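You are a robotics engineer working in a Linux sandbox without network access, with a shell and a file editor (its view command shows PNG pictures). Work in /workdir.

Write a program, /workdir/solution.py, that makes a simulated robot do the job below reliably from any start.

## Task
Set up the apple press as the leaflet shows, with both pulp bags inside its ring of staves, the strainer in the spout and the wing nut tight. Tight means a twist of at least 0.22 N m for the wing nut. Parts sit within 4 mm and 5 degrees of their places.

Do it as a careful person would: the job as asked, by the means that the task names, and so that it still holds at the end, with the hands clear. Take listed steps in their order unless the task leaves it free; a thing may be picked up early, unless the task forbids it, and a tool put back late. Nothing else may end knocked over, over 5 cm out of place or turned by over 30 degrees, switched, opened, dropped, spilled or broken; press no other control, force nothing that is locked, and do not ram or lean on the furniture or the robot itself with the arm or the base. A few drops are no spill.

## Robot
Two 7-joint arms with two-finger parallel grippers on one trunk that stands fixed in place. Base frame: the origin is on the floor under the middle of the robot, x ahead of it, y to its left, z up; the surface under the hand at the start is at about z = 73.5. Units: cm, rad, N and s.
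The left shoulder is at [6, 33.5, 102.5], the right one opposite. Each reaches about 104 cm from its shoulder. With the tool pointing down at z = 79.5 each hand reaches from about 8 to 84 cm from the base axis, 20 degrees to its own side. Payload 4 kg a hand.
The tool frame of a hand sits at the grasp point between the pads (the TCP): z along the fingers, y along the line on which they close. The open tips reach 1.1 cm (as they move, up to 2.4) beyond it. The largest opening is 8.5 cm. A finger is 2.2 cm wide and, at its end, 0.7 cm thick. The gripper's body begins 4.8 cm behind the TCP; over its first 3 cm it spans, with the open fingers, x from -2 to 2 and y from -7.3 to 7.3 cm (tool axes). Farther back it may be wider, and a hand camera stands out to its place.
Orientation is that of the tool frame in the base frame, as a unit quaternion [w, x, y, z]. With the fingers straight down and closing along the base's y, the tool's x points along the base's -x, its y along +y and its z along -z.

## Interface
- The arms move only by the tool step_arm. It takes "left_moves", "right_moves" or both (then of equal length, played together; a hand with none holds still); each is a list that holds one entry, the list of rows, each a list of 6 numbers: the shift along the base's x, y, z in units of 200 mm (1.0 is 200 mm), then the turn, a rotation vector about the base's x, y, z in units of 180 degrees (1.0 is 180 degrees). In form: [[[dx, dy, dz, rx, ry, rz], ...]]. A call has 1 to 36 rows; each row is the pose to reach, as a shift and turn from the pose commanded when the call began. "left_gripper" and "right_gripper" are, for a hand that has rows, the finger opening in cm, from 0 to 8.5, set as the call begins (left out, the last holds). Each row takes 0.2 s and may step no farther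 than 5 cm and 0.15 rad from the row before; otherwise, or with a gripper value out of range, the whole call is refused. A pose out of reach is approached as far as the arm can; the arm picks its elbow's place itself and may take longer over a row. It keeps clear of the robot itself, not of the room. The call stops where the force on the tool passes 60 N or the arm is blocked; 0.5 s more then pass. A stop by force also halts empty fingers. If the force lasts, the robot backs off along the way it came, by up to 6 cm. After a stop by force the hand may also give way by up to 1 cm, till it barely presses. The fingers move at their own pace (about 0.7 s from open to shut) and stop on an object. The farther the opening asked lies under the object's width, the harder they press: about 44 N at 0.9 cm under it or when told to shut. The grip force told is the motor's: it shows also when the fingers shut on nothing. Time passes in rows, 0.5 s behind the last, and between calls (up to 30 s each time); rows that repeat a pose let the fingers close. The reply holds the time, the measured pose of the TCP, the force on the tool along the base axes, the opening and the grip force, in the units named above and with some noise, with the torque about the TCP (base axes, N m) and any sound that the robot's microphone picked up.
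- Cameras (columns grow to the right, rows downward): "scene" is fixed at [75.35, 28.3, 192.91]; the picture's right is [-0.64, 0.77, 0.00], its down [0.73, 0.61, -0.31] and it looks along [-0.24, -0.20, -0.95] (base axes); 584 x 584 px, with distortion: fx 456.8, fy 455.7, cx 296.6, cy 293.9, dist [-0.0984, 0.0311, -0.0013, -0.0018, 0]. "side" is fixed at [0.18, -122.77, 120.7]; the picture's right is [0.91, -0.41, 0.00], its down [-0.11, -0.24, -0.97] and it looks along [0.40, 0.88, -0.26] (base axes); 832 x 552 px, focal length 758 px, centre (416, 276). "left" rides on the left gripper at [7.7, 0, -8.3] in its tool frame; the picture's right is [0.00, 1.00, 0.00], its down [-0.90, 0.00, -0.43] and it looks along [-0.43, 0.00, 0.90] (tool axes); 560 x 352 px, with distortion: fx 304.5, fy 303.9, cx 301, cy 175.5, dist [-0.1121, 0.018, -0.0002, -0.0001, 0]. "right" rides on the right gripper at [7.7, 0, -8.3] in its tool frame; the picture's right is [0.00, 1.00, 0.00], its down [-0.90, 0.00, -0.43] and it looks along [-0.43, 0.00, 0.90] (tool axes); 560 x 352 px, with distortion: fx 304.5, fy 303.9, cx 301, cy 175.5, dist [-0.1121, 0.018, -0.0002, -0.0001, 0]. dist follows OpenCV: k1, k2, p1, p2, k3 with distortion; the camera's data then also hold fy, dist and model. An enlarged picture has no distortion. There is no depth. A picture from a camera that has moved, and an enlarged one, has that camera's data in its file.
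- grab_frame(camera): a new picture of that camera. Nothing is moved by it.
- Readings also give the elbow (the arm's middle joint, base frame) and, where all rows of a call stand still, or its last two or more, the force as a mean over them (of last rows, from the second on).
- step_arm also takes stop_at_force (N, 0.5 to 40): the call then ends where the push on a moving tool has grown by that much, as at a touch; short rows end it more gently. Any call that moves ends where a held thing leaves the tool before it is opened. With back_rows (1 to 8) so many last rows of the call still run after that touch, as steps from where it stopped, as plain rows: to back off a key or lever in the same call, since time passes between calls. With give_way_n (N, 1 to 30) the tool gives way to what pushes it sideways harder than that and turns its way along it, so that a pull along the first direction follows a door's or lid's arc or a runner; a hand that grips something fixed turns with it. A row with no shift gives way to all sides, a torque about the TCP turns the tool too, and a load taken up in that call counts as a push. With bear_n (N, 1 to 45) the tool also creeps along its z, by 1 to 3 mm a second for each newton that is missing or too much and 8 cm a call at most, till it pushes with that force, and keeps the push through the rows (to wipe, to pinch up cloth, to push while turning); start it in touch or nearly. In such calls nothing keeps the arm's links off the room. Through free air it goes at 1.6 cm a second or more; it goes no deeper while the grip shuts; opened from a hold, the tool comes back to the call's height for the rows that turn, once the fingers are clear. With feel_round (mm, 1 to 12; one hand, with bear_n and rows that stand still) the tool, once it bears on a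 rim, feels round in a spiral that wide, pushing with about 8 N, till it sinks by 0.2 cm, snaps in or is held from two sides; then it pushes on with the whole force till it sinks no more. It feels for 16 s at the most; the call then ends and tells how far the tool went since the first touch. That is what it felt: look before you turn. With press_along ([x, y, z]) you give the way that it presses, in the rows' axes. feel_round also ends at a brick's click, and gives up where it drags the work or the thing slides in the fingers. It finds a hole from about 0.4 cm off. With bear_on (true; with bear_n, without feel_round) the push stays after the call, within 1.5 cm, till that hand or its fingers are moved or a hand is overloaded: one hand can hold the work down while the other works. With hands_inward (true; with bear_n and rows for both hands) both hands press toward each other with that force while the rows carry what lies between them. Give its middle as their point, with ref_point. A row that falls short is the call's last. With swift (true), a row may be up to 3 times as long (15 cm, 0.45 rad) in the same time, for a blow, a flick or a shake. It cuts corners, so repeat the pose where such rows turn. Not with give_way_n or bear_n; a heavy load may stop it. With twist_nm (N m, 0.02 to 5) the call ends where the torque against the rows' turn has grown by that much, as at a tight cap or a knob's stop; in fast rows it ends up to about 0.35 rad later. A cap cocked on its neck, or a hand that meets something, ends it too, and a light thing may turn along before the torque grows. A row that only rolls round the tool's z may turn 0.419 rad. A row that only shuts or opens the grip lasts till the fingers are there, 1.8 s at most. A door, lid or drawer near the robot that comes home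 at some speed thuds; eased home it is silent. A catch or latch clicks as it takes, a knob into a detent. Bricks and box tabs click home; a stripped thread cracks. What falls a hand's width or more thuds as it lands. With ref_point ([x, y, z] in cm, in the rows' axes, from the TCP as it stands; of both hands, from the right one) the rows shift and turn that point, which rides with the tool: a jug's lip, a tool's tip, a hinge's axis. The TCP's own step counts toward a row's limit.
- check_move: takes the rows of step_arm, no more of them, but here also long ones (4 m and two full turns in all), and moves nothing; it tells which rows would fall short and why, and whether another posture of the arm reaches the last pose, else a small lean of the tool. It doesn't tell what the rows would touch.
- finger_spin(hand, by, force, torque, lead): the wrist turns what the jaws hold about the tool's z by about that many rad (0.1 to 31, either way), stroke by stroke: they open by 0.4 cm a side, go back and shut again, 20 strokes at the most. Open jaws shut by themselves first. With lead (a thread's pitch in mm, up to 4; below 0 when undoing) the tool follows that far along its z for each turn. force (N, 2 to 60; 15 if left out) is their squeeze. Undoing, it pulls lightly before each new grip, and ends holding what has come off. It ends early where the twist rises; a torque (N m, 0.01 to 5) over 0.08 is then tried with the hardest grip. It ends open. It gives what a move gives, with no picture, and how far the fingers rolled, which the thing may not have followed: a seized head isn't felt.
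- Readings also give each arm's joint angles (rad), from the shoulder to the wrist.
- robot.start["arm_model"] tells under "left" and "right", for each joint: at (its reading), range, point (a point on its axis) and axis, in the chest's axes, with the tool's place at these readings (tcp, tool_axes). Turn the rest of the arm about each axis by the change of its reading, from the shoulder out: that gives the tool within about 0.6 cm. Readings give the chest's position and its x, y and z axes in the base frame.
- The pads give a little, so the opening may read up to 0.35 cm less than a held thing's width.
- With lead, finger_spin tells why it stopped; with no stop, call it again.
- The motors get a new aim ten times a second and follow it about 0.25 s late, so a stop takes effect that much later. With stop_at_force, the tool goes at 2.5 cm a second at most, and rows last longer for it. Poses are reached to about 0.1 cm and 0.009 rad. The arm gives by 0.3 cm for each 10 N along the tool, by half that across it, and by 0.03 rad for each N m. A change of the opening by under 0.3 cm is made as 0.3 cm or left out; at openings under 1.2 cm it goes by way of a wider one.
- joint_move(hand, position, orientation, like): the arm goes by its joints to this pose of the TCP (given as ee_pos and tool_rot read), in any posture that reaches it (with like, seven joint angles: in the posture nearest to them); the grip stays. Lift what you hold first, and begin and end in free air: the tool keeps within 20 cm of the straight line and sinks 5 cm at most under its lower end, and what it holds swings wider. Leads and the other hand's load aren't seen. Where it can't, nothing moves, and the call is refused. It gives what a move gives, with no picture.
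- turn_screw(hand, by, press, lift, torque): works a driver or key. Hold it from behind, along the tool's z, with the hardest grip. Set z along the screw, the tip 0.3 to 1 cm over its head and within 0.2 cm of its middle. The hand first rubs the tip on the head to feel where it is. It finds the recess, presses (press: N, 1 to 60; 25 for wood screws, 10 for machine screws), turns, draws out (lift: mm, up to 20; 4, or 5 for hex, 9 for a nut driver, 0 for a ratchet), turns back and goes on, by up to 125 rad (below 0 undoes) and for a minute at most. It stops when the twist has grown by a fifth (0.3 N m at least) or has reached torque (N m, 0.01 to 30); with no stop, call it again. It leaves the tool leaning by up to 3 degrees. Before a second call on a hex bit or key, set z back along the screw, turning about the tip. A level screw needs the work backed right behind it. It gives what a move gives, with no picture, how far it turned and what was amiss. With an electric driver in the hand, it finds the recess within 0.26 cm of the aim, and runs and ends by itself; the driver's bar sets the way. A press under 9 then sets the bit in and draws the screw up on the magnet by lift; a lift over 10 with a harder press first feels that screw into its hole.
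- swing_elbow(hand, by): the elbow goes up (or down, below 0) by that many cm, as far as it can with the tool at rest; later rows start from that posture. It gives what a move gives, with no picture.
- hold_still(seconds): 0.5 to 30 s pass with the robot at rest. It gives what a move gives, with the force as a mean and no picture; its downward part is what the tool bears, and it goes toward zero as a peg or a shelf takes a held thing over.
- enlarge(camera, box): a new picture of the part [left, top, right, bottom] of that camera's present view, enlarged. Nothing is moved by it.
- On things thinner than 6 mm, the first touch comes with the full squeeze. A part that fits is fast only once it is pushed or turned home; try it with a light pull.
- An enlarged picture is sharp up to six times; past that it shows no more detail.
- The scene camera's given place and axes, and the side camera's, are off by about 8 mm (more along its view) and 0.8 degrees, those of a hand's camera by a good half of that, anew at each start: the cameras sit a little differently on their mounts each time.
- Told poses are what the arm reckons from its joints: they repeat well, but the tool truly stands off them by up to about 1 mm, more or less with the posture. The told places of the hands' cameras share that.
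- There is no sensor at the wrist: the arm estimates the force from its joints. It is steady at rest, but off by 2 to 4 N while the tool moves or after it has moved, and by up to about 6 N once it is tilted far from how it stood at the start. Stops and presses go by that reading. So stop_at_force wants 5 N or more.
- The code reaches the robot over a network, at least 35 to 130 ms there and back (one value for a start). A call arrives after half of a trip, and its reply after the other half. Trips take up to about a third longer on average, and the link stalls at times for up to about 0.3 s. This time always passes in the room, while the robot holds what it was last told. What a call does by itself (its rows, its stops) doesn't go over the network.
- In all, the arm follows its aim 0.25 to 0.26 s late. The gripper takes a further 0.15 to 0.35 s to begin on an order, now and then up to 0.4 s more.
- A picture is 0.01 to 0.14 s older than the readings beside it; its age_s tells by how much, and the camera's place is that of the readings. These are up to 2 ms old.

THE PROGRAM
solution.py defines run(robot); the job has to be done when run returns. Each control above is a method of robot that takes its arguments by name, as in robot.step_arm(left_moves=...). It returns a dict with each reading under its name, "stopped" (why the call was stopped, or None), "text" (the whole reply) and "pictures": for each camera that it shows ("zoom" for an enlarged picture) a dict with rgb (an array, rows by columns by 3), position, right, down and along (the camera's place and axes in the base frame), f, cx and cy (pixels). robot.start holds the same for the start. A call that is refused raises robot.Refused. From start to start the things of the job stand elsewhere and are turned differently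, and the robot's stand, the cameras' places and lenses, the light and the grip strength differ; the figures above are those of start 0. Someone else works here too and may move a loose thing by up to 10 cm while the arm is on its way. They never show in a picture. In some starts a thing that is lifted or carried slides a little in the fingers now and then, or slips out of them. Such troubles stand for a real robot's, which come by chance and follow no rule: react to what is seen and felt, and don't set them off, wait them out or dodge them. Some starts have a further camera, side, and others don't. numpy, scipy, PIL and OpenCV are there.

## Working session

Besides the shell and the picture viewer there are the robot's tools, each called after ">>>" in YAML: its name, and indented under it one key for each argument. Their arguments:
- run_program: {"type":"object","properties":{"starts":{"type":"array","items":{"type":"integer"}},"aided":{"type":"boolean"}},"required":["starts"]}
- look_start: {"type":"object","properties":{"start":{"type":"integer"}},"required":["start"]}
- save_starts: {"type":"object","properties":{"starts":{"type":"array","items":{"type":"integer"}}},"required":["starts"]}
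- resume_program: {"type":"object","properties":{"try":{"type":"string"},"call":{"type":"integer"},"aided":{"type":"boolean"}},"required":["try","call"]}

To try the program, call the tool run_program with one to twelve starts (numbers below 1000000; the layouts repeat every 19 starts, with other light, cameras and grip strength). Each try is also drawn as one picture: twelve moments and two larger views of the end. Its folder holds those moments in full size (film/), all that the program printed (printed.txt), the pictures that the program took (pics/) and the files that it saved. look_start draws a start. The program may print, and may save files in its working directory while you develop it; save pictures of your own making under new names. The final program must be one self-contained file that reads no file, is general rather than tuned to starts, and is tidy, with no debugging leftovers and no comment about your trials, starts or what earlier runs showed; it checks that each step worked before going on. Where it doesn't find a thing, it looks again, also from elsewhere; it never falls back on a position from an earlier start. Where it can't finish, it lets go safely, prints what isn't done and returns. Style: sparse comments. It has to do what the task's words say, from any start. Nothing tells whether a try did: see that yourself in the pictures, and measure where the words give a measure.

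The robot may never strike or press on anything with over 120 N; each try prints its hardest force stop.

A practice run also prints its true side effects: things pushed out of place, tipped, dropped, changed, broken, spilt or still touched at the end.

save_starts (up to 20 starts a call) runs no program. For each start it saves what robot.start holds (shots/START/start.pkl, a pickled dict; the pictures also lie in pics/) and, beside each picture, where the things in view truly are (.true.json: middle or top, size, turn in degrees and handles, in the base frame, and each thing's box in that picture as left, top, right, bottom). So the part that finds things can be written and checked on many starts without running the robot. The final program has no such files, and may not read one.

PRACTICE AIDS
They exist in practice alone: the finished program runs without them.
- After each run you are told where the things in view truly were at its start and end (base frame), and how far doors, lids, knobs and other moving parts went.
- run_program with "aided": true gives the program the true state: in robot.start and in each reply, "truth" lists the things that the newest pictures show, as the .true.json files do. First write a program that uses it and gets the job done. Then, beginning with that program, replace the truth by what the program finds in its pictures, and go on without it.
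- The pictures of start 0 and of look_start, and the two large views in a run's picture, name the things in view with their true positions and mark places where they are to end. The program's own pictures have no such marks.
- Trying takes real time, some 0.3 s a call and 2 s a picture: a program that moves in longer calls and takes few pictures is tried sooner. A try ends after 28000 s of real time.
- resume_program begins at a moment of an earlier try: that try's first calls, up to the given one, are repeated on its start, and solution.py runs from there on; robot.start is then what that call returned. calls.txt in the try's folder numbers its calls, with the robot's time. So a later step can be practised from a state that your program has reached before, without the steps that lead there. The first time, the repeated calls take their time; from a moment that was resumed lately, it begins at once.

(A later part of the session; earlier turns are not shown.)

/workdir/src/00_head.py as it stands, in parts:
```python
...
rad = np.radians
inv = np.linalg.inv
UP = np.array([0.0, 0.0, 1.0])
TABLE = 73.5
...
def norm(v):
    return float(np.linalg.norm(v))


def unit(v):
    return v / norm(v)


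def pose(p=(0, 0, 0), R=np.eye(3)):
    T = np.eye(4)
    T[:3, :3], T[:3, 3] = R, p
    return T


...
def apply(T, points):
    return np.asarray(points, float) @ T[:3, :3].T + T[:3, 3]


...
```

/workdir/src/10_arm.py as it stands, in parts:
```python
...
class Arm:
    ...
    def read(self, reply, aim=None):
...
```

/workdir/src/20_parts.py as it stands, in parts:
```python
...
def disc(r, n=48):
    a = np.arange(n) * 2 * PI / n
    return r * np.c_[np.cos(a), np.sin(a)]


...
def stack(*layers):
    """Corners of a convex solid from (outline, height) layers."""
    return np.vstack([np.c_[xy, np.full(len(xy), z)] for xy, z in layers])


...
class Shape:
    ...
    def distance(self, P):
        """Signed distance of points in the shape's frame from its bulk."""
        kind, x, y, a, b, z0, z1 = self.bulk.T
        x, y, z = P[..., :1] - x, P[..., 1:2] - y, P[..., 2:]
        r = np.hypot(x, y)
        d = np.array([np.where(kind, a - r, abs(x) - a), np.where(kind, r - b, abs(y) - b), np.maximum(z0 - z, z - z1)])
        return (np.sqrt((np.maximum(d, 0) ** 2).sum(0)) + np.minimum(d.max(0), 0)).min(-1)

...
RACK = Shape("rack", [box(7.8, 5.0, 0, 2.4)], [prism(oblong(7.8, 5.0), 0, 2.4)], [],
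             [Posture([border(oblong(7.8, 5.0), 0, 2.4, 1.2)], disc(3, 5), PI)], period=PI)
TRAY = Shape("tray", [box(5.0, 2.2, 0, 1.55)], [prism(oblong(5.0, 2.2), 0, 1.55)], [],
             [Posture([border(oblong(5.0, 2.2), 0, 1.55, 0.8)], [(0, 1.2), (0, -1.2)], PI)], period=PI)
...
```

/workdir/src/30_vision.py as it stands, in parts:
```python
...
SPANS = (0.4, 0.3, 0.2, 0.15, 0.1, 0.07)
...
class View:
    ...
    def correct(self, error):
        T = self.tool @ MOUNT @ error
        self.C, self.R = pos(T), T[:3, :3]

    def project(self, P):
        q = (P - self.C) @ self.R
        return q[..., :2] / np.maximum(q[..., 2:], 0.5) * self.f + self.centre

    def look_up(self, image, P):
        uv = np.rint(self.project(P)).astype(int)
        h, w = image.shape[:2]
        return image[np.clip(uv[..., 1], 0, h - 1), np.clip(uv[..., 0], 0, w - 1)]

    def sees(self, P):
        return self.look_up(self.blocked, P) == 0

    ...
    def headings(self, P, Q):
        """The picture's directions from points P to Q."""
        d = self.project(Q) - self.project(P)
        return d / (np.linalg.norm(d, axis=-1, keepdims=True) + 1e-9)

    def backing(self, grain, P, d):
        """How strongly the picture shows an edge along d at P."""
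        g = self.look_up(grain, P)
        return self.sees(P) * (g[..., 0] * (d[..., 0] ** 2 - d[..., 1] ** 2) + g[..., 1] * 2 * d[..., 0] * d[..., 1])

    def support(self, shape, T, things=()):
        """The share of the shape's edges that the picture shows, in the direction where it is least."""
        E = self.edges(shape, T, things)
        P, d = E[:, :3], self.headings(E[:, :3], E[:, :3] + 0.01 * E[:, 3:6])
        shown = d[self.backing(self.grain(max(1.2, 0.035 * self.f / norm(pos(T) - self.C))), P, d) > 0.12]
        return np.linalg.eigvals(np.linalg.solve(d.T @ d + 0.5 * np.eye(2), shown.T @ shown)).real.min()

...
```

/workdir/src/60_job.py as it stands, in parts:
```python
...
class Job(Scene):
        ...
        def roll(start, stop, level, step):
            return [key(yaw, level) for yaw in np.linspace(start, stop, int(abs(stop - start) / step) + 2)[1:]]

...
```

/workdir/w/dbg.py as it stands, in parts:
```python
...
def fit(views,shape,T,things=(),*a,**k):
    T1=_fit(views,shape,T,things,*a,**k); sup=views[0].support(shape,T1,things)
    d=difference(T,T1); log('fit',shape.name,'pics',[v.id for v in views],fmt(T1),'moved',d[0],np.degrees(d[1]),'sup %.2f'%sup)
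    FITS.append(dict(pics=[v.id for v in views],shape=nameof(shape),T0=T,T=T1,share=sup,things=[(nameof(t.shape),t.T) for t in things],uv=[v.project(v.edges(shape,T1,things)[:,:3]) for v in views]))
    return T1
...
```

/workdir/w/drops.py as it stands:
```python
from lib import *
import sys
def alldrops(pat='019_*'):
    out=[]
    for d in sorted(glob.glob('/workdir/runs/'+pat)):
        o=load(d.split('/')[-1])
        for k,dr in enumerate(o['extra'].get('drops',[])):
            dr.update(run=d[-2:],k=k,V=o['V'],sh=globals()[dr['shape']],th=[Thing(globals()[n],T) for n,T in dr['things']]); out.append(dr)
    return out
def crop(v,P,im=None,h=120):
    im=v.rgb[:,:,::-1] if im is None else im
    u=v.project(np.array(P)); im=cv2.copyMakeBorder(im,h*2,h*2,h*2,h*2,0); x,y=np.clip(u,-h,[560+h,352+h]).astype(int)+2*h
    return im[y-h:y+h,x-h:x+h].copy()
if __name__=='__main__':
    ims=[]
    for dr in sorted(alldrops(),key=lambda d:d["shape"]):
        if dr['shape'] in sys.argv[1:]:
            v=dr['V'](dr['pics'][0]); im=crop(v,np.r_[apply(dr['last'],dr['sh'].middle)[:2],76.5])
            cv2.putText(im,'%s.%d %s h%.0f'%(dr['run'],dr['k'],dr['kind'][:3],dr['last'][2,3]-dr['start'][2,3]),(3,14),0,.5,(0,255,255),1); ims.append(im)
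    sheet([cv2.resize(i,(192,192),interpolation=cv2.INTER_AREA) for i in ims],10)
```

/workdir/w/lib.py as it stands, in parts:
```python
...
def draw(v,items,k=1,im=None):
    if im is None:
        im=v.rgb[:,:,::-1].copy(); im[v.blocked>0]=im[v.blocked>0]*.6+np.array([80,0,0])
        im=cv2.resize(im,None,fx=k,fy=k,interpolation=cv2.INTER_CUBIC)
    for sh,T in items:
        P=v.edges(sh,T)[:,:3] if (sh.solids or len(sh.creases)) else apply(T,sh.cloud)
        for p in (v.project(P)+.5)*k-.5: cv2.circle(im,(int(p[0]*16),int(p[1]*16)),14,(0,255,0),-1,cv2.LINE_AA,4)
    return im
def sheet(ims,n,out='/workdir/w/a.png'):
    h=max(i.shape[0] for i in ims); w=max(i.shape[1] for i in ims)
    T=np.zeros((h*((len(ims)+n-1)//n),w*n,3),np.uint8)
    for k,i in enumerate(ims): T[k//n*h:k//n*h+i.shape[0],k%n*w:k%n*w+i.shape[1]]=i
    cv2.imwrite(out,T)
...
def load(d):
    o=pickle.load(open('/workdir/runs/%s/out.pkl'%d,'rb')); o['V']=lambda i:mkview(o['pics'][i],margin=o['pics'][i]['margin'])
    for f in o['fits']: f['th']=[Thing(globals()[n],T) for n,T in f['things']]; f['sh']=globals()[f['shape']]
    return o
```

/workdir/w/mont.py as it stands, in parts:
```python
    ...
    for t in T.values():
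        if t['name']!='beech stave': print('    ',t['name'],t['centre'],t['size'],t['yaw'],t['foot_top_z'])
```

View /workdir/w/a.png

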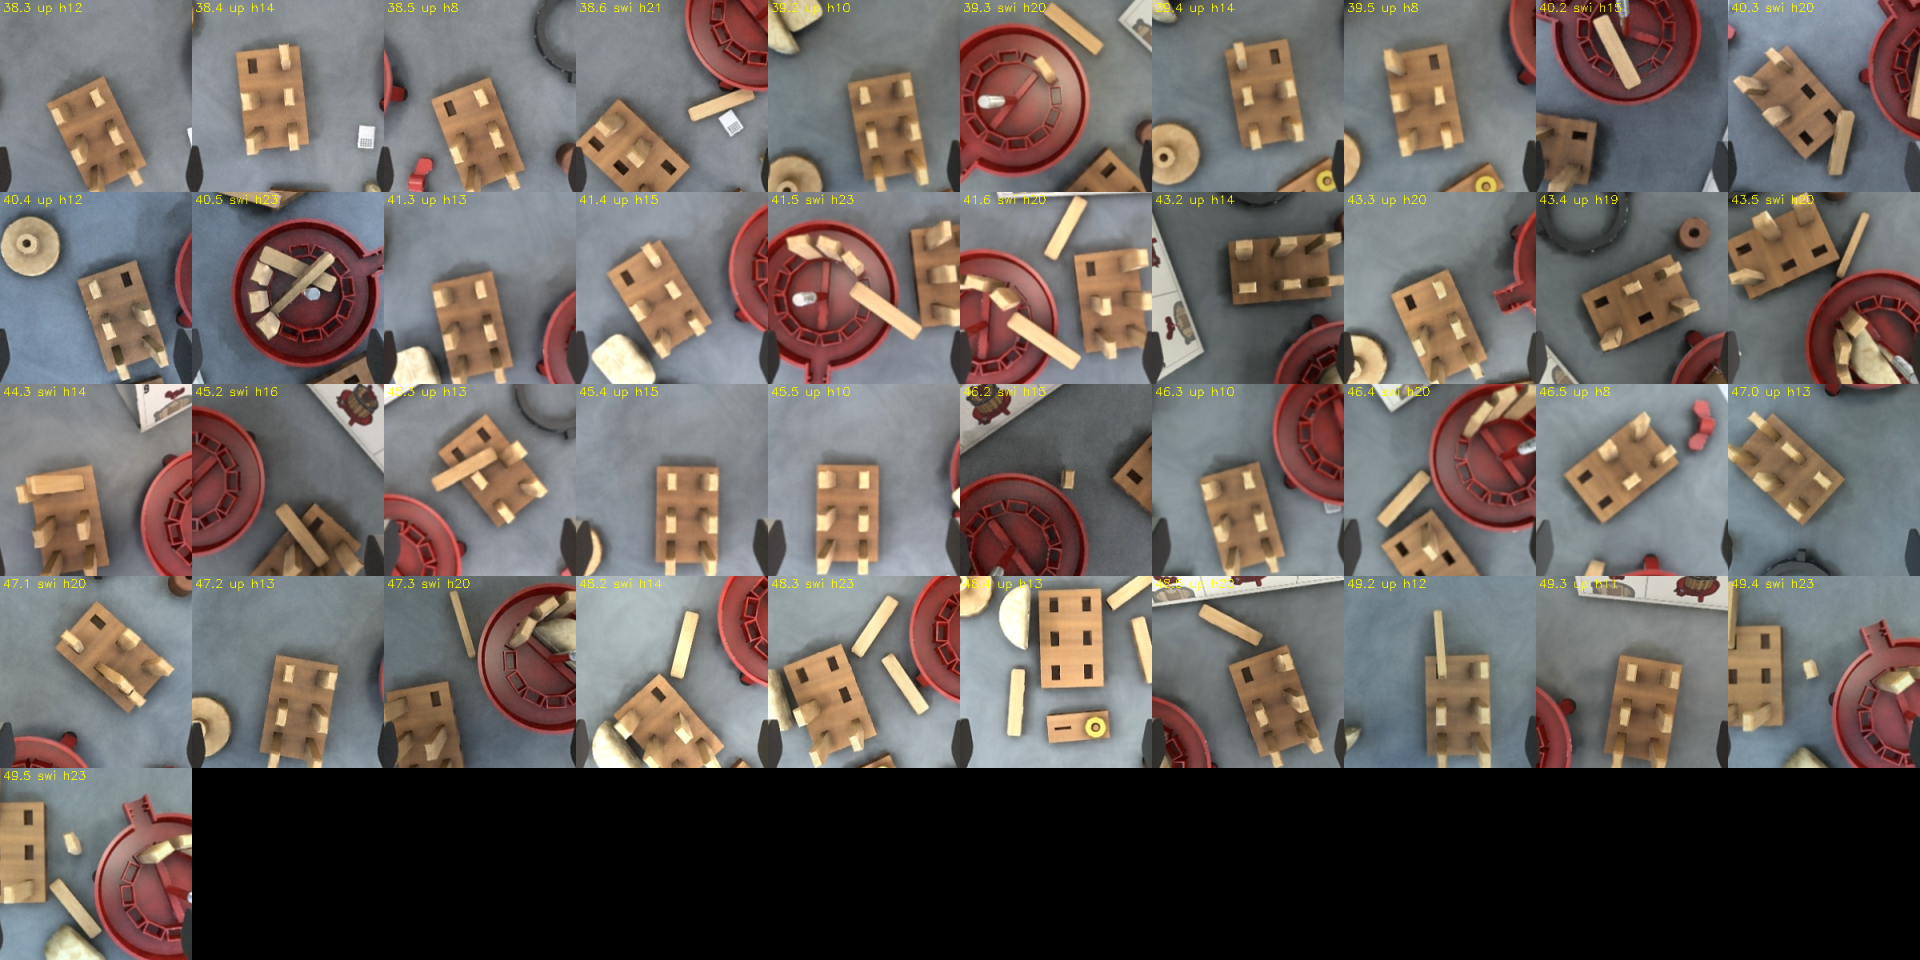

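```bash
cd /workdir && cp -r src src_v2 && cat > w/hunt.py <<'E'
from scipy.spatial import ConvexHull

def wires_of(shape):
    """Points on a shape's sharp edges: place, direction and the normals of the two faces that meet there."""
    out = [np.c_[shape.creases[:, :6], np.tile(UP, (len(shape.creases), 2))]]
    for solid in shape.solids:
        hull = ConvexHull(solid)
        N = hull.equations[:, :3]
        for i, j in itertools.product(range(len(N)), range(3)):
            k = hull.neighbors[i, j]
            if k > i and N[i] @ N[k] < 0.85:
                ends = solid[np.delete(hull.simplices[i], j)]
                n = int(norm(ends[1] - ends[0]) / 0.1) + 1
                P = ends[0] + np.outer((np.arange(n) + 0.5) / n, ends[1] - ends[0])
                out.append(np.c_[P, np.tile(np.r_[unit(ends[1] - ends[0]), N[i], N[k]], (n, 1))])
    W = np.vstack(out)
    return W


class Field:
    """The distance from the known things, on a grid round a place."""
    STEP = 0.25

    def __init__(self, centre, half, things):
        self.origin = np.r_[centre[:2] - half, TABLE + 0.1]
        self.d = np.full((int(2 * half / self.STEP),) * 2 + (72,), 1.0, np.float32)
        for thing in things:
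            P = apply(thing.T, thing.shape.cloud)
            low, high = self.index(P.min(0) - 1), self.index(P.max(0) + 1) + 1
            part = self.d[tuple(map(slice, low, high))]
            for i in range(len(part)):
                P = self.origin + self.STEP * (np.indices((1,) + part.shape[1:])[:, 0].transpose(1, 2, 0) + low + [i, 0, 0])
                part[i] = np.minimum(part[i], thing.shape.distance(apply(inv(thing.T), P)))

    def index(self, P):
        return np.clip(np.rint((P - self.origin) / self.STEP).astype(int), 0, np.array(self.d.shape) - 1)

    def at(self, P):
        i = self.index(P)
        return self.d[i[..., 0], i[..., 1], i[..., 2]]


def edge_points(views, field, count=1500):
    """Points in free space at which the pictures agree on an edge, with its direction."""
    P = field.origin + field.STEP * np.argwhere(field.d > 0.2)
    grains = [v.grain(1.0) for v in views]
    strong = [(np.linalg.norm(g, axis=2) > 0.2) & (v.blocked == 0) for v, g in zip(views, grains)]
    P = P[sum(v.look_up(s, P).astype(int) for v, s in zip(views, strong)) >= min(3, len(views))]
    scatter = 0
    for v, grain in zip(views, grains):
        g = v.look_up(grain, P)
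        a = 0.5 * np.arctan2(g[:, 1], g[:, 0])
        n = np.cross(np.c_[np.cos(a), np.sin(a)] @ v.R[:, :2].T, P - v.C)
        n *= np.sqrt(np.linalg.norm(g, axis=1) / (n * n).sum(1))[:, None]
        scatter = scatter + n[:, :, None] * n[:, None]
    D = np.linalg.eigh(scatter)[1][:, :, 0]
    merit = sum(np.minimum(0.5, v.backing(g, P + t * D, v.headings(P, P + 0.01 * D))) for v, g in zip(views, grains) for t in (-0.6, -0.3, 0, 0.3, 0.6))
    best = np.argsort(-merit)[:count]
    return P[best], D[best]


def frames(D, rng):
    """Rotations whose x is along D, with a random roll."""
    Y = np.cross(D, rng.normal(size=D.shape))
    Y /= np.linalg.norm(Y, axis=1)[:, None]
    return np.stack([D, Y, np.cross(D, Y)], axis=2)


def hunt(views, shape, centre, things, half=22, count=4):
    """Likely poses of a part that may lie any way round."""
    rng, field = np.random.default_rng(0), Field(centre, half, things)
    seeds, ways = edge_points(views, field)
    if not len(seeds):
        return []
    W = wires_of(shape)
    W[:, :3] -= shape.middle

    def scores(p, R, wires, grains):
        out = []
        for i in range(0, len(p), 2000):
            P, D, A, B = [wires[:, k:k + 3] @ R[i:i + 2000].transpose(0, 2, 1) for k in (0, 3, 6, 9)]
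            P = P + p[i:i + 2000, None]
            room = field.at(P)
            total = -8 * (np.maximum(0, -0.15 - room) + np.maximum(0, TABLE - 0.1 - P[..., 2]))
            for v, grain in zip(views, grains):
                facing = np.maximum(((v.C - P) * A).sum(2), ((v.C - P) * B).sum(2)) > 0
                total = total + facing * ((room > 0.1) * v.backing(grain, P, v.headings(P, P + 0.01 * D)) - 0.03)
            gap = np.minimum(room, P[..., 2] - TABLE).min(1)
            out.append(total.mean(1) - 0.2 * np.clip(gap - 0.3, 0, 1))
        return np.concatenate(out)

    i, j = rng.integers(len(seeds), size=60000), rng.integers(len(W), size=60000)
    R = frames(ways[i] * rng.choice([-1, 1], (len(i), 1)), rng) @ frames(W[j, 3:6], rng).transpose(0, 2, 1)
    p = seeds[i] - (R @ W[j, :3, None])[..., 0]
    for blur, keep, points in ((2.5, 400, 40), (2.5, 150, 90), (1.8, 60, 150), (1.2, 30, 200)):
        grains, wires = [v.grain(blur) for v in views], W[rng.permutation(len(W))[:points]]
        s = scores(p, R, wires, grains)
        best = np.argsort(-s)[:keep]
        p, R, s = p[best], R[best], s[best]
        for _ in range(40):
            step = 0.12 * blur * rng.random((len(p), 1))
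            q = p + step * rng.normal(size=p.shape)
            S = Rotation.from_rotvec(step * rng.normal(size=p.shape) / shape.radius * rng.choice([0.3, 1, 3], (len(p), 1))).as_matrix() @ R
            t = scores(q, S, wires, grains)
            p[t > s], R[t > s], s = q[t > s], S[t > s], np.maximum(s, t)
    found = []
    for k in np.argsort(-s):
        if len(found) < count and all(norm(p[k] - apply(T, shape.middle)) > 0.6 for _, T in found):
            found.append((s[k], pose(p[k] - R[k] @ shape.middle, R[k])))
    return found
E
cat > w/h1.py <<'E'
from drops import *
exec(open('/workdir/w/hunt.py').read())
ims=[]
names=sys.argv[1:]
for dr in sorted(alldrops(),key=lambda d:d["shape"]):
    tag='%s.%d'%(dr['run'],dr['k'])
    if dr['shape'] in names or tag in names:
        vs=[dr['V'](i) for i in dr['pics']]; sh=dr['sh']; t0=time.time()
        f=hunt(vs,sh,apply(dr['last'],sh.middle),dr['th'])
        out=[]
        for s,T in f:
            T=fit(vs,sh,T,dr['th'],SPANS[1:],np.eye(6))
            out.append((s,[v.support(sh,T,dr['th']) for v in vs],T))
        s,sup,T=out[0]
        print(tag,dr['shape'],'%.1fs'%(time.time()-t0),apply(T,sh.middle).round(1),'tilt %.0f'%np.degrees(np.arccos(T[2,2])),' | '.join('%.2f %s'%(s,np.round(sup,1)) for s,sup,_ in out[:2]),flush=True)
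        im=crop(vs[0],np.r_[apply(dr['last'],sh.middle)[:2],76.5],draw(vs[0],[(sh,T)]))
        cv2.putText(im,'%s %.2f %.2f'%(tag,s,np.median(sup)),(3,14),0,.5,(0,255,255),1); ims.append(im)
sheet(ims,6)
E
cd w && python h1.py 38.6 39.3 40.2 40.3 41.5 41.6 43.5 44.3 45.2 45.3 46.2 46.4 47.1 47.3 48.2 49.2 49.4 40.5
```

```text
38.6 STAVE 5.4s [49.2 13.7 76.6] tilt 116 1.02 [0.5 0.6 0.6 0.5] | 1.00 [0.6 0.4 0.5 0.6]
39.3 STAVE 5.3s [71.3  9.1 74.1] tilt 91 1.32 [0.8 0.8 0.7 0.9]
40.2 STAVE 5.1s [53.5  1.3 81.1] tilt 82 1.57 [0.8 0.7 1.  0.9]
40.3 STAVE 5.0s [53.5  1.3 81.1] tilt 83 1.59 [1.  0.8 1.  0.9]
40.5 STAVE 5.1s [ 53.8 -13.7  75.7] tilt 75 1.26 [0.8 0.8 0.7 0.5]
41.5 STAVE 5.5s [54.6  1.8 81.1] tilt 86 1.52 [0.8 0.9 0.9 0.7]
41.6 STAVE 5.4s [71.8 -1.5 74.1] tilt 91 1.68 [0.8 0.9 0.7 0.7]
43.5 STAVE 5.4s [41.2 -1.4 76. ] tilt 71 1.27 [0.2 0.8 0.  0.1]
44.3 STAVE 5.5s [66.2 22.1 80.6] tilt 31 1.07 [0.6 0.6 0.5 0.6]
45.2 STAVE 5.8s [ 72.6 -14.9  76.7] tilt 92 1.25 [0.9 0.9 0.8 0.6]
45.3 STAVE 5.8s [ 86.6 -20.6  76.5] tilt 85 0.80 [-0.  0.  0.  0.] | 0.78 [0.1 0.  0.  0.1]
46.2 STAVE 5.6s [71.8  5.2 75. ] tilt 84 0.62 [0.  0.  0.1 0. ] | 0.58 [0.  0.1 0.  0. ]
46.4 STAVE 5.6s [60.8 19.4 74.8] tilt 98 1.33 [0.8 0.9 0.9 0.9]
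47.1 STAVE 5.2s [ 53.5 -21.1  81.4] tilt 19 0.70 [0.4 0.3 0.7 0.4] | 0.56 [0.  0.4 0.  0. ]
47.3 STAVE 5.5s [74.7  5.9 77.4] tilt 61 1.14 [0.  0.  0.1 0.3] | 1.09 [0.1 0.  0.  0.2]
48.2 STAVE 5.7s [59.2 23.5 74.1] tilt 90 1.70 [0.8 0.9 0.8 0.8]
49.2 STAVE 4.4s [85.  28.1 76.4] tilt 70 1.31 [0.5 0.7 0.7 0.7] | 1.13 [0.5 0.6 0.5 0.8]
49.4 STAVE 4.8s [85.  28.2 76.4] tilt 69 1.25 [0.7 0.9 0.6 0.8]
```

View /workdir/w/a.png

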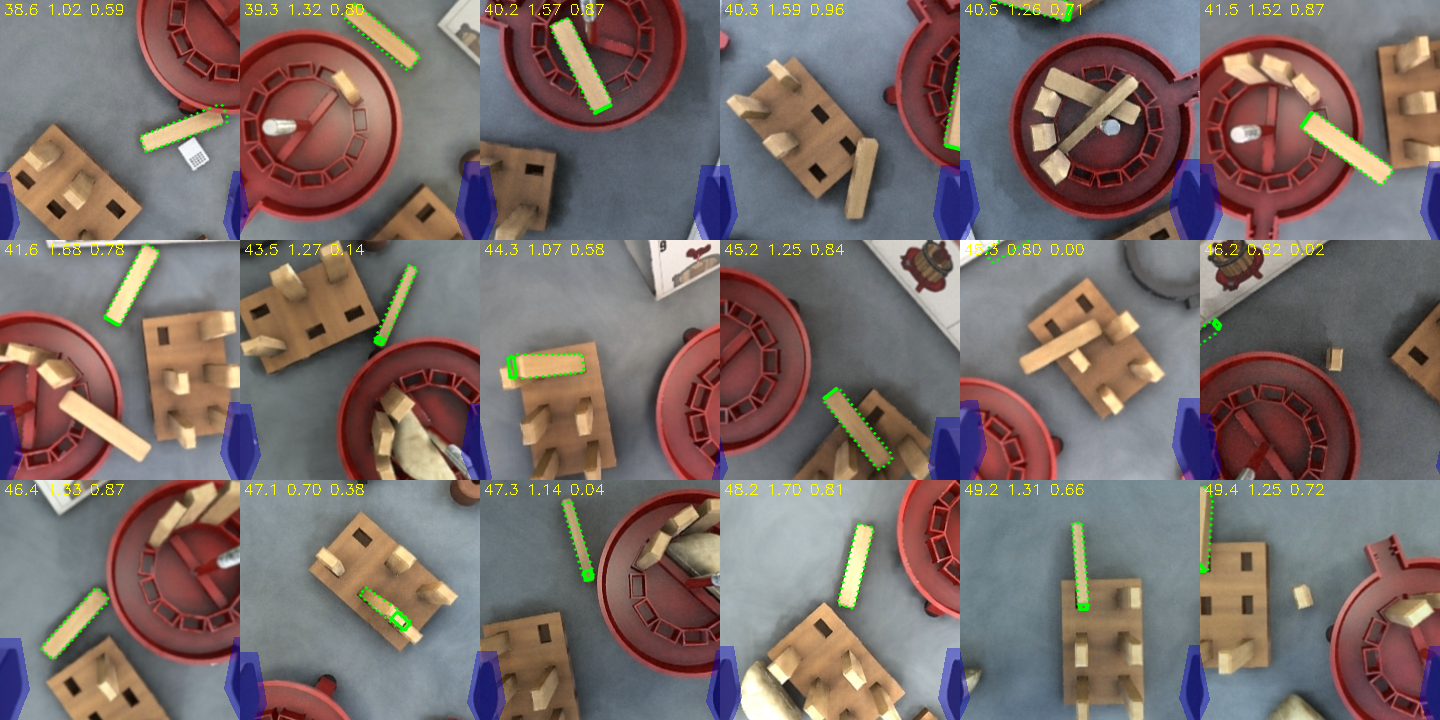

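```bash
cd /workdir/w && cat > k1.py <<'E'
from drops import *
def rect(v,T,half,z,k=14):
    xs=np.arange(-half[0],half[0],1/k); ys=np.arange(half[1],-half[1],-1/k)
    X,Y=np.meshgrid(xs,ys); P=apply(T,np.dstack([X,Y,np.full(X.shape,z)]))
    return cv2.remap(v.rgb[:,:,::-1],v.project(P).astype(np.float32),None,cv2.INTER_CUBIC)
o=load('019_start41'); ims=[]
fs=[f for f in o['fits'] if f['shape']=='PAN'][:2]
for f in fs:
    for i in f['pics'][:3]:
        v=o['V'](i); v.correct(o['pics'][-1]['err'] if False else [s for s in o['extra']['marks']['stock'][1]['err'].values()][fs.index(f)])
        im=rect(v,f['T'],(16,16),0.5)
        for r in (10,11,12,13): cv2.circle(im,(224,224),r*14,(0,255,0),1)
        ims.append(im)
sheet(ims,3)
E
python k1.py
```

```text
(no output)
```

View /workdir/w/a.png

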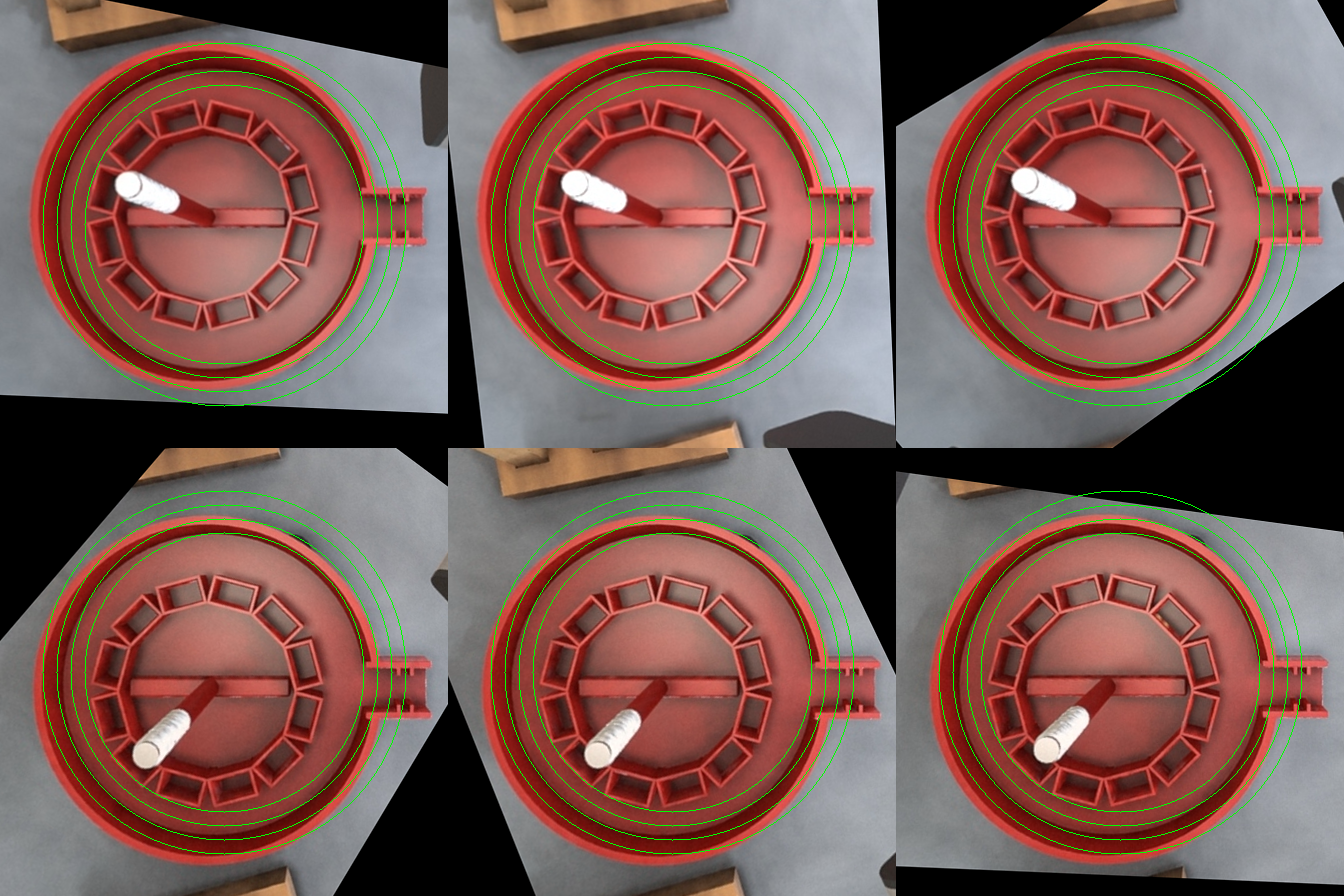

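```bash
cd /workdir/w && cat > k2.py <<'E'
from drops import *
exec(open('k1.py').read().split("o=load")[0])
c=[]
for dr in alldrops('019_start4[1345]'):
    for i in dr['pics']:
        v=dr['V'](i); T=dr['th'][0].T; C=apply(inv(T),v.C)
        if v.sees(apply(T,np.c_[disc(12,8),np.zeros(8)])).all() and np.hypot(*C[:2])>18: c.append((np.arctan2(C[1],C[0]),v,T))
c.sort(key=lambda x:x[0]); ims=[]
for a,v,T in c[::max(1,len(c)//8)][:8]:
    im=rect(v,T,(16,16),0.3)
    for r in (8,10,12): cv2.circle(im,(224,224),r*14,(0,255,0),1)
    for a in range(0,360,30): cv2.line(im,(224,224),(int(224+220*np.cos(rad(a))),int(224+220*np.sin(rad(a)))),(0,200,200),1)
    ims.append(im)
sheet(ims,4)
E
python k2.py
```

```text
(no output)
```

View /workdir/w/a.png

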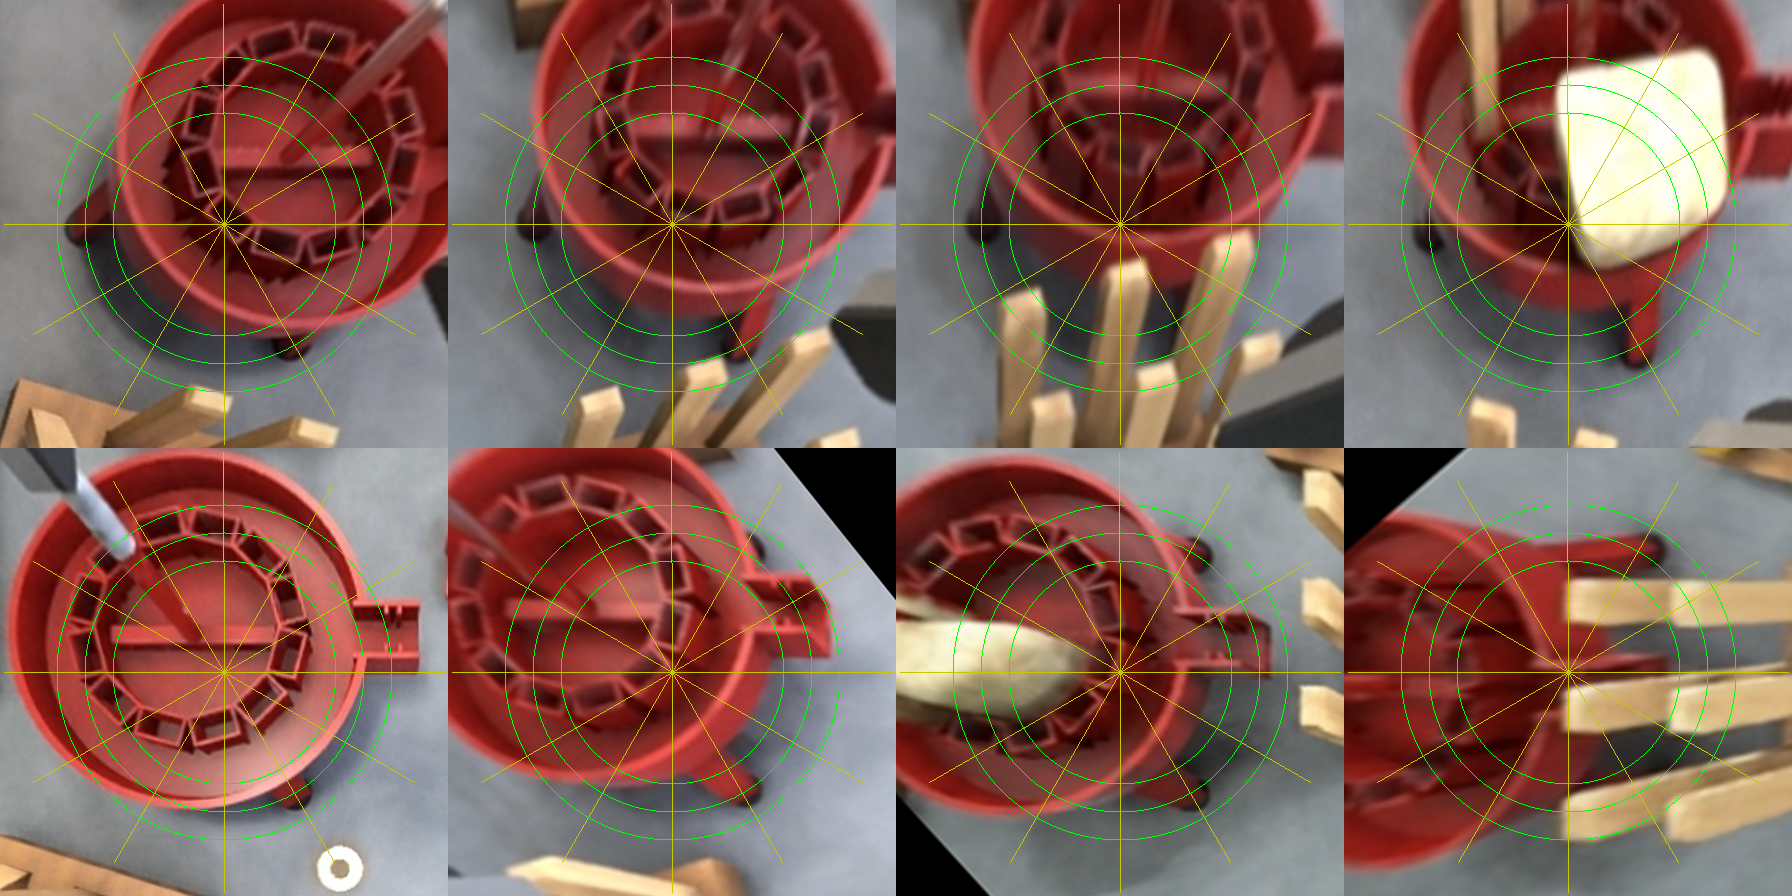

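```bash
cd /workdir/w && cat > k3.py <<'E'
from drops import *
exec(open('k1.py').read().split("o=load")[0])
ims=[]
for dr in alldrops('019_start48'):
    if dr['k']==4:
        for i in dr['pics'][:2]:
            v=dr['V'](i)
            for t in dr['th']:
                if t.shape in(RACK,TRAY) and v.sees(apply(t.T,t.shape.cloud)).all():
                    im=rect(v,t.T,(9,6),2.4 if t.shape is RACK else 1.55,36)
                    for x in range(-8,9): cv2.line(im,(324+36*x,0),(324+36*x,432),(0,255,0) if x else (0,0,255),1)
                    for y in range(-5,6): cv2.line(im,(0,216+36*y),(648,216+36*y),(0,255,0) if y else (0,0,255),1)
                    ims.append(im)
sheet(ims[:6],3)
E
python k3.py
```

```text
(no output)
```

View /workdir/w/a.png

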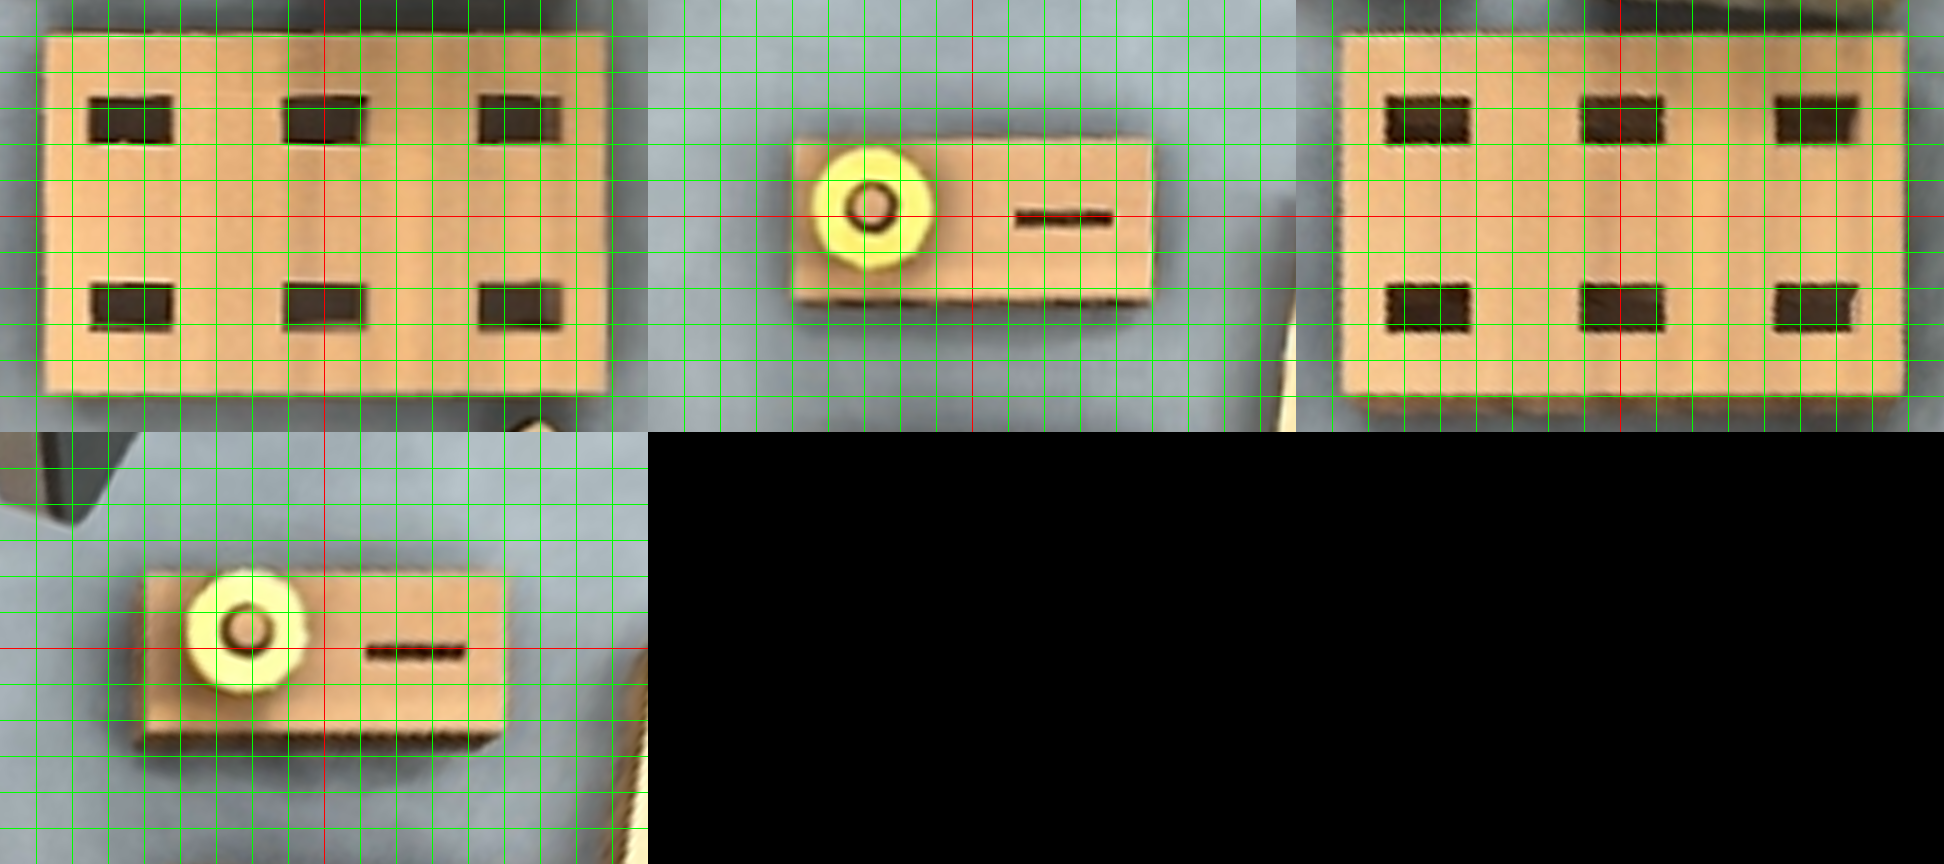

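```bash
cd /workdir && grep -H "ASTRAY\|NATURAL" runs/018_*/log.txt runs/019_*/log.txt | cut -c1-150; cd w; cat > k4.py <<'E'
from drops import *
ims=[]
for dr in sorted(alldrops(),key=lambda d:d["shape"]):
    if dr['shape']=='BAG':
        tr=[t for t in dr['truth'] if 'bag' in t['name']]; P=apply(dr['last'],dr['sh'].middle)
        t=min(tr,key=lambda t:norm(np.array(t['centre'][:2])-P[:2])); print(dr['run'],dr['k'],t['centre'],t['size'],t['yaw'],t['tilt'],t['foot_top_z'])
        for i in dr['pics'][:2]:
            im=cv2.resize(crop(dr['V'](i),t['centre'],h=60),None,fx=2,fy=2,interpolation=cv2.INTER_CUBIC)
            cv2.putText(im,'%s.%d t%d'%(dr['run'],dr['k'],t['tilt']),(3,14),0,.5,(0,255,255),1); ims.append(im)
sheet(ims,8)
E
python k4.py
```

```text
runs/018_start0/log.txt:[144] ASTRAY the stave slipped out of the fingers (56.95 32.83 78.43 y-172.5 t0.3)
runs/018_start0/log.txt:[333] ASTRAY the hoop slipped out of the fingers (50.73 -37.81 86.30 y-25.5 t0.1)
runs/018_start21/log.txt:[72] ASTRAY the strainer has been moved (41.11 28.47 73.90 y87.5 t0.0)
runs/018_start21/log.txt:[240] ASTRAY the stave slipped out of the fingers (49.22 21.03 78.64 y-0.2 t0.1)
runs/018_start21/log.txt:[392] ASTRAY the block has been moved (37.78 -31.55 73.50 y-30.0 t0.0)
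runs/018_start22/log.txt:[70] ASTRAY the strainer has been moved (43.06 35.96 73.90 y51.9 t0.0)
runs/018_start22/log.txt:[78] ASTRAY the strainer has been moved (43.07 35.98 73.90 y51.9 t0.0)
runs/018_start23/log.txt:[70] ASTRAY the strainer has been moved (42.65 34.56 73.90 y80.3 t0.0)
runs/018_start23/log.txt:[78] ASTRAY the strainer has been moved (42.64 34.56 73.90 y80.3 t0.0)
runs/018_start24/log.txt:[73] ASTRAY the strainer slipped out of the fingers (29.12 30.81 87.87 y-99.8 t0.1)
runs/018_start24/log.txt:[103] ASTRAY the pulp bag has been moved (27.29 45.87 73.50 y-93.8 t0.0)
runs/018_start25/log.txt:[105] ASTRAY the pulp bag was missed (34.77 40.22 73.50 y25.5 t0.0)
runs/018_start25/log.txt:[355] ASTRAY the hoop slipped out of the fingers (53.43 -43.03 78.10 y8.3 t0.2)
runs/018_start28/log.txt:[69] ASTRAY the strainer has been moved (41.86 16.52 73.90 y-97.9 t0.0)
runs/018_start28/log.txt:[116] ASTRAY the pulp bag slipped out of the fingers (46.32 30.71 99.84 y59.3 t0.2)
runs/019_start39/log.txt:[111] NATURAL the pulp bag has been moved
runs/019_start39/log.txt:[293] NATURAL the wing nut was missed
runs/019_start39/log.txt:[303] NATURAL the hoop has been moved
runs/019_start40/log.txt:[70] NATURAL the strainer has been moved
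runs/019_start43/log.txt:[280] NATURAL the block has been moved
runs/019_start44/log.txt:[153] NATURAL the stave has been moved
runs/019_start44/log.txt:[163] NATURAL the stave has been moved
runs/019_start44/log.txt:[173] NATURAL the stave has been moved
runs/019_start44/log.txt:[183] NATURAL the stave has been moved
runs/019_start44/log.txt:[193] NATURAL the stave has been moved
runs/019_start44/log.txt:[203] NATURAL the stave has been moved
runs/019_start45/log.txt:[114] NATURAL the pulp bag has been moved
runs/019_start47/log.txt:[69] NATURAL the strainer has been moved
runs/019_start47/log.txt:[79] NATURAL the pulp bag has been moved
runs/019_start49/log.txt:[281] NATURAL the wing nut has been moved
runs/019_start49/log.txt:[292] NATURAL the hoop has been moved
38 1 [34.5, 10.9, 76.5] [4.1, 9.7, 6.0] 154.0 0 [73.5, 79.5]
38 2 [35.8, 51.3, 76.5] [4.1, 9.7, 6.0] 20.0 0 [73.5, 79.5]
39 1 [77.5, 40.5, 75.5] [4.1, 9.7, 6.0] -169.0 90 [73.5, 77.6]
40 0 [47.8, 52.1, 76.5] [4.1, 9.7, 6.0] 178.0 0 [73.5, 79.5]
40 1 [28.5, 32.5, 76.5] [4.1, 9.7, 6.0] -55.0 0 [73.5, 79.5]
41 1 [51.7, 40.1, 75.5] [4.1, 9.7, 6.0] 20.0 90 [73.5, 77.6]
41 2 [72.0, 49.0, 75.5] [4.1, 9.7, 6.0] -12.0 90 [73.5, 77.6]
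43 1 [50.3, 67.2, 75.5] [4.1, 9.7, 6.0] -160.0 90 [73.5, 77.6]
44 1 [32.2, 25.5, 2.0] [4.1, 9.7, 6.0] 6.0 90 [0.0, 4.1]
44 2 [47.6, 29.3, 75.5] [4.1, 9.7, 6.0] -85.0 90 [73.5, 77.6]
45 1 [67.0, 10.4, 82.6] [4.1, 9.7, 6.0] -50.0 63 [78.6, 86.6]
46 1 [41.4, 39.2, 76.5] [4.1, 9.7, 6.0] 23.0 0 [73.5, 79.5]
48 1 [53.3, 43.1, 76.5] [4.1, 9.7, 6.0] 87.0 0 [73.5, 79.5]
49 1 [56.0, 25.5, 75.5] [4.1, 9.7, 6.0] -41.0 90 [73.5, 77.6]
```

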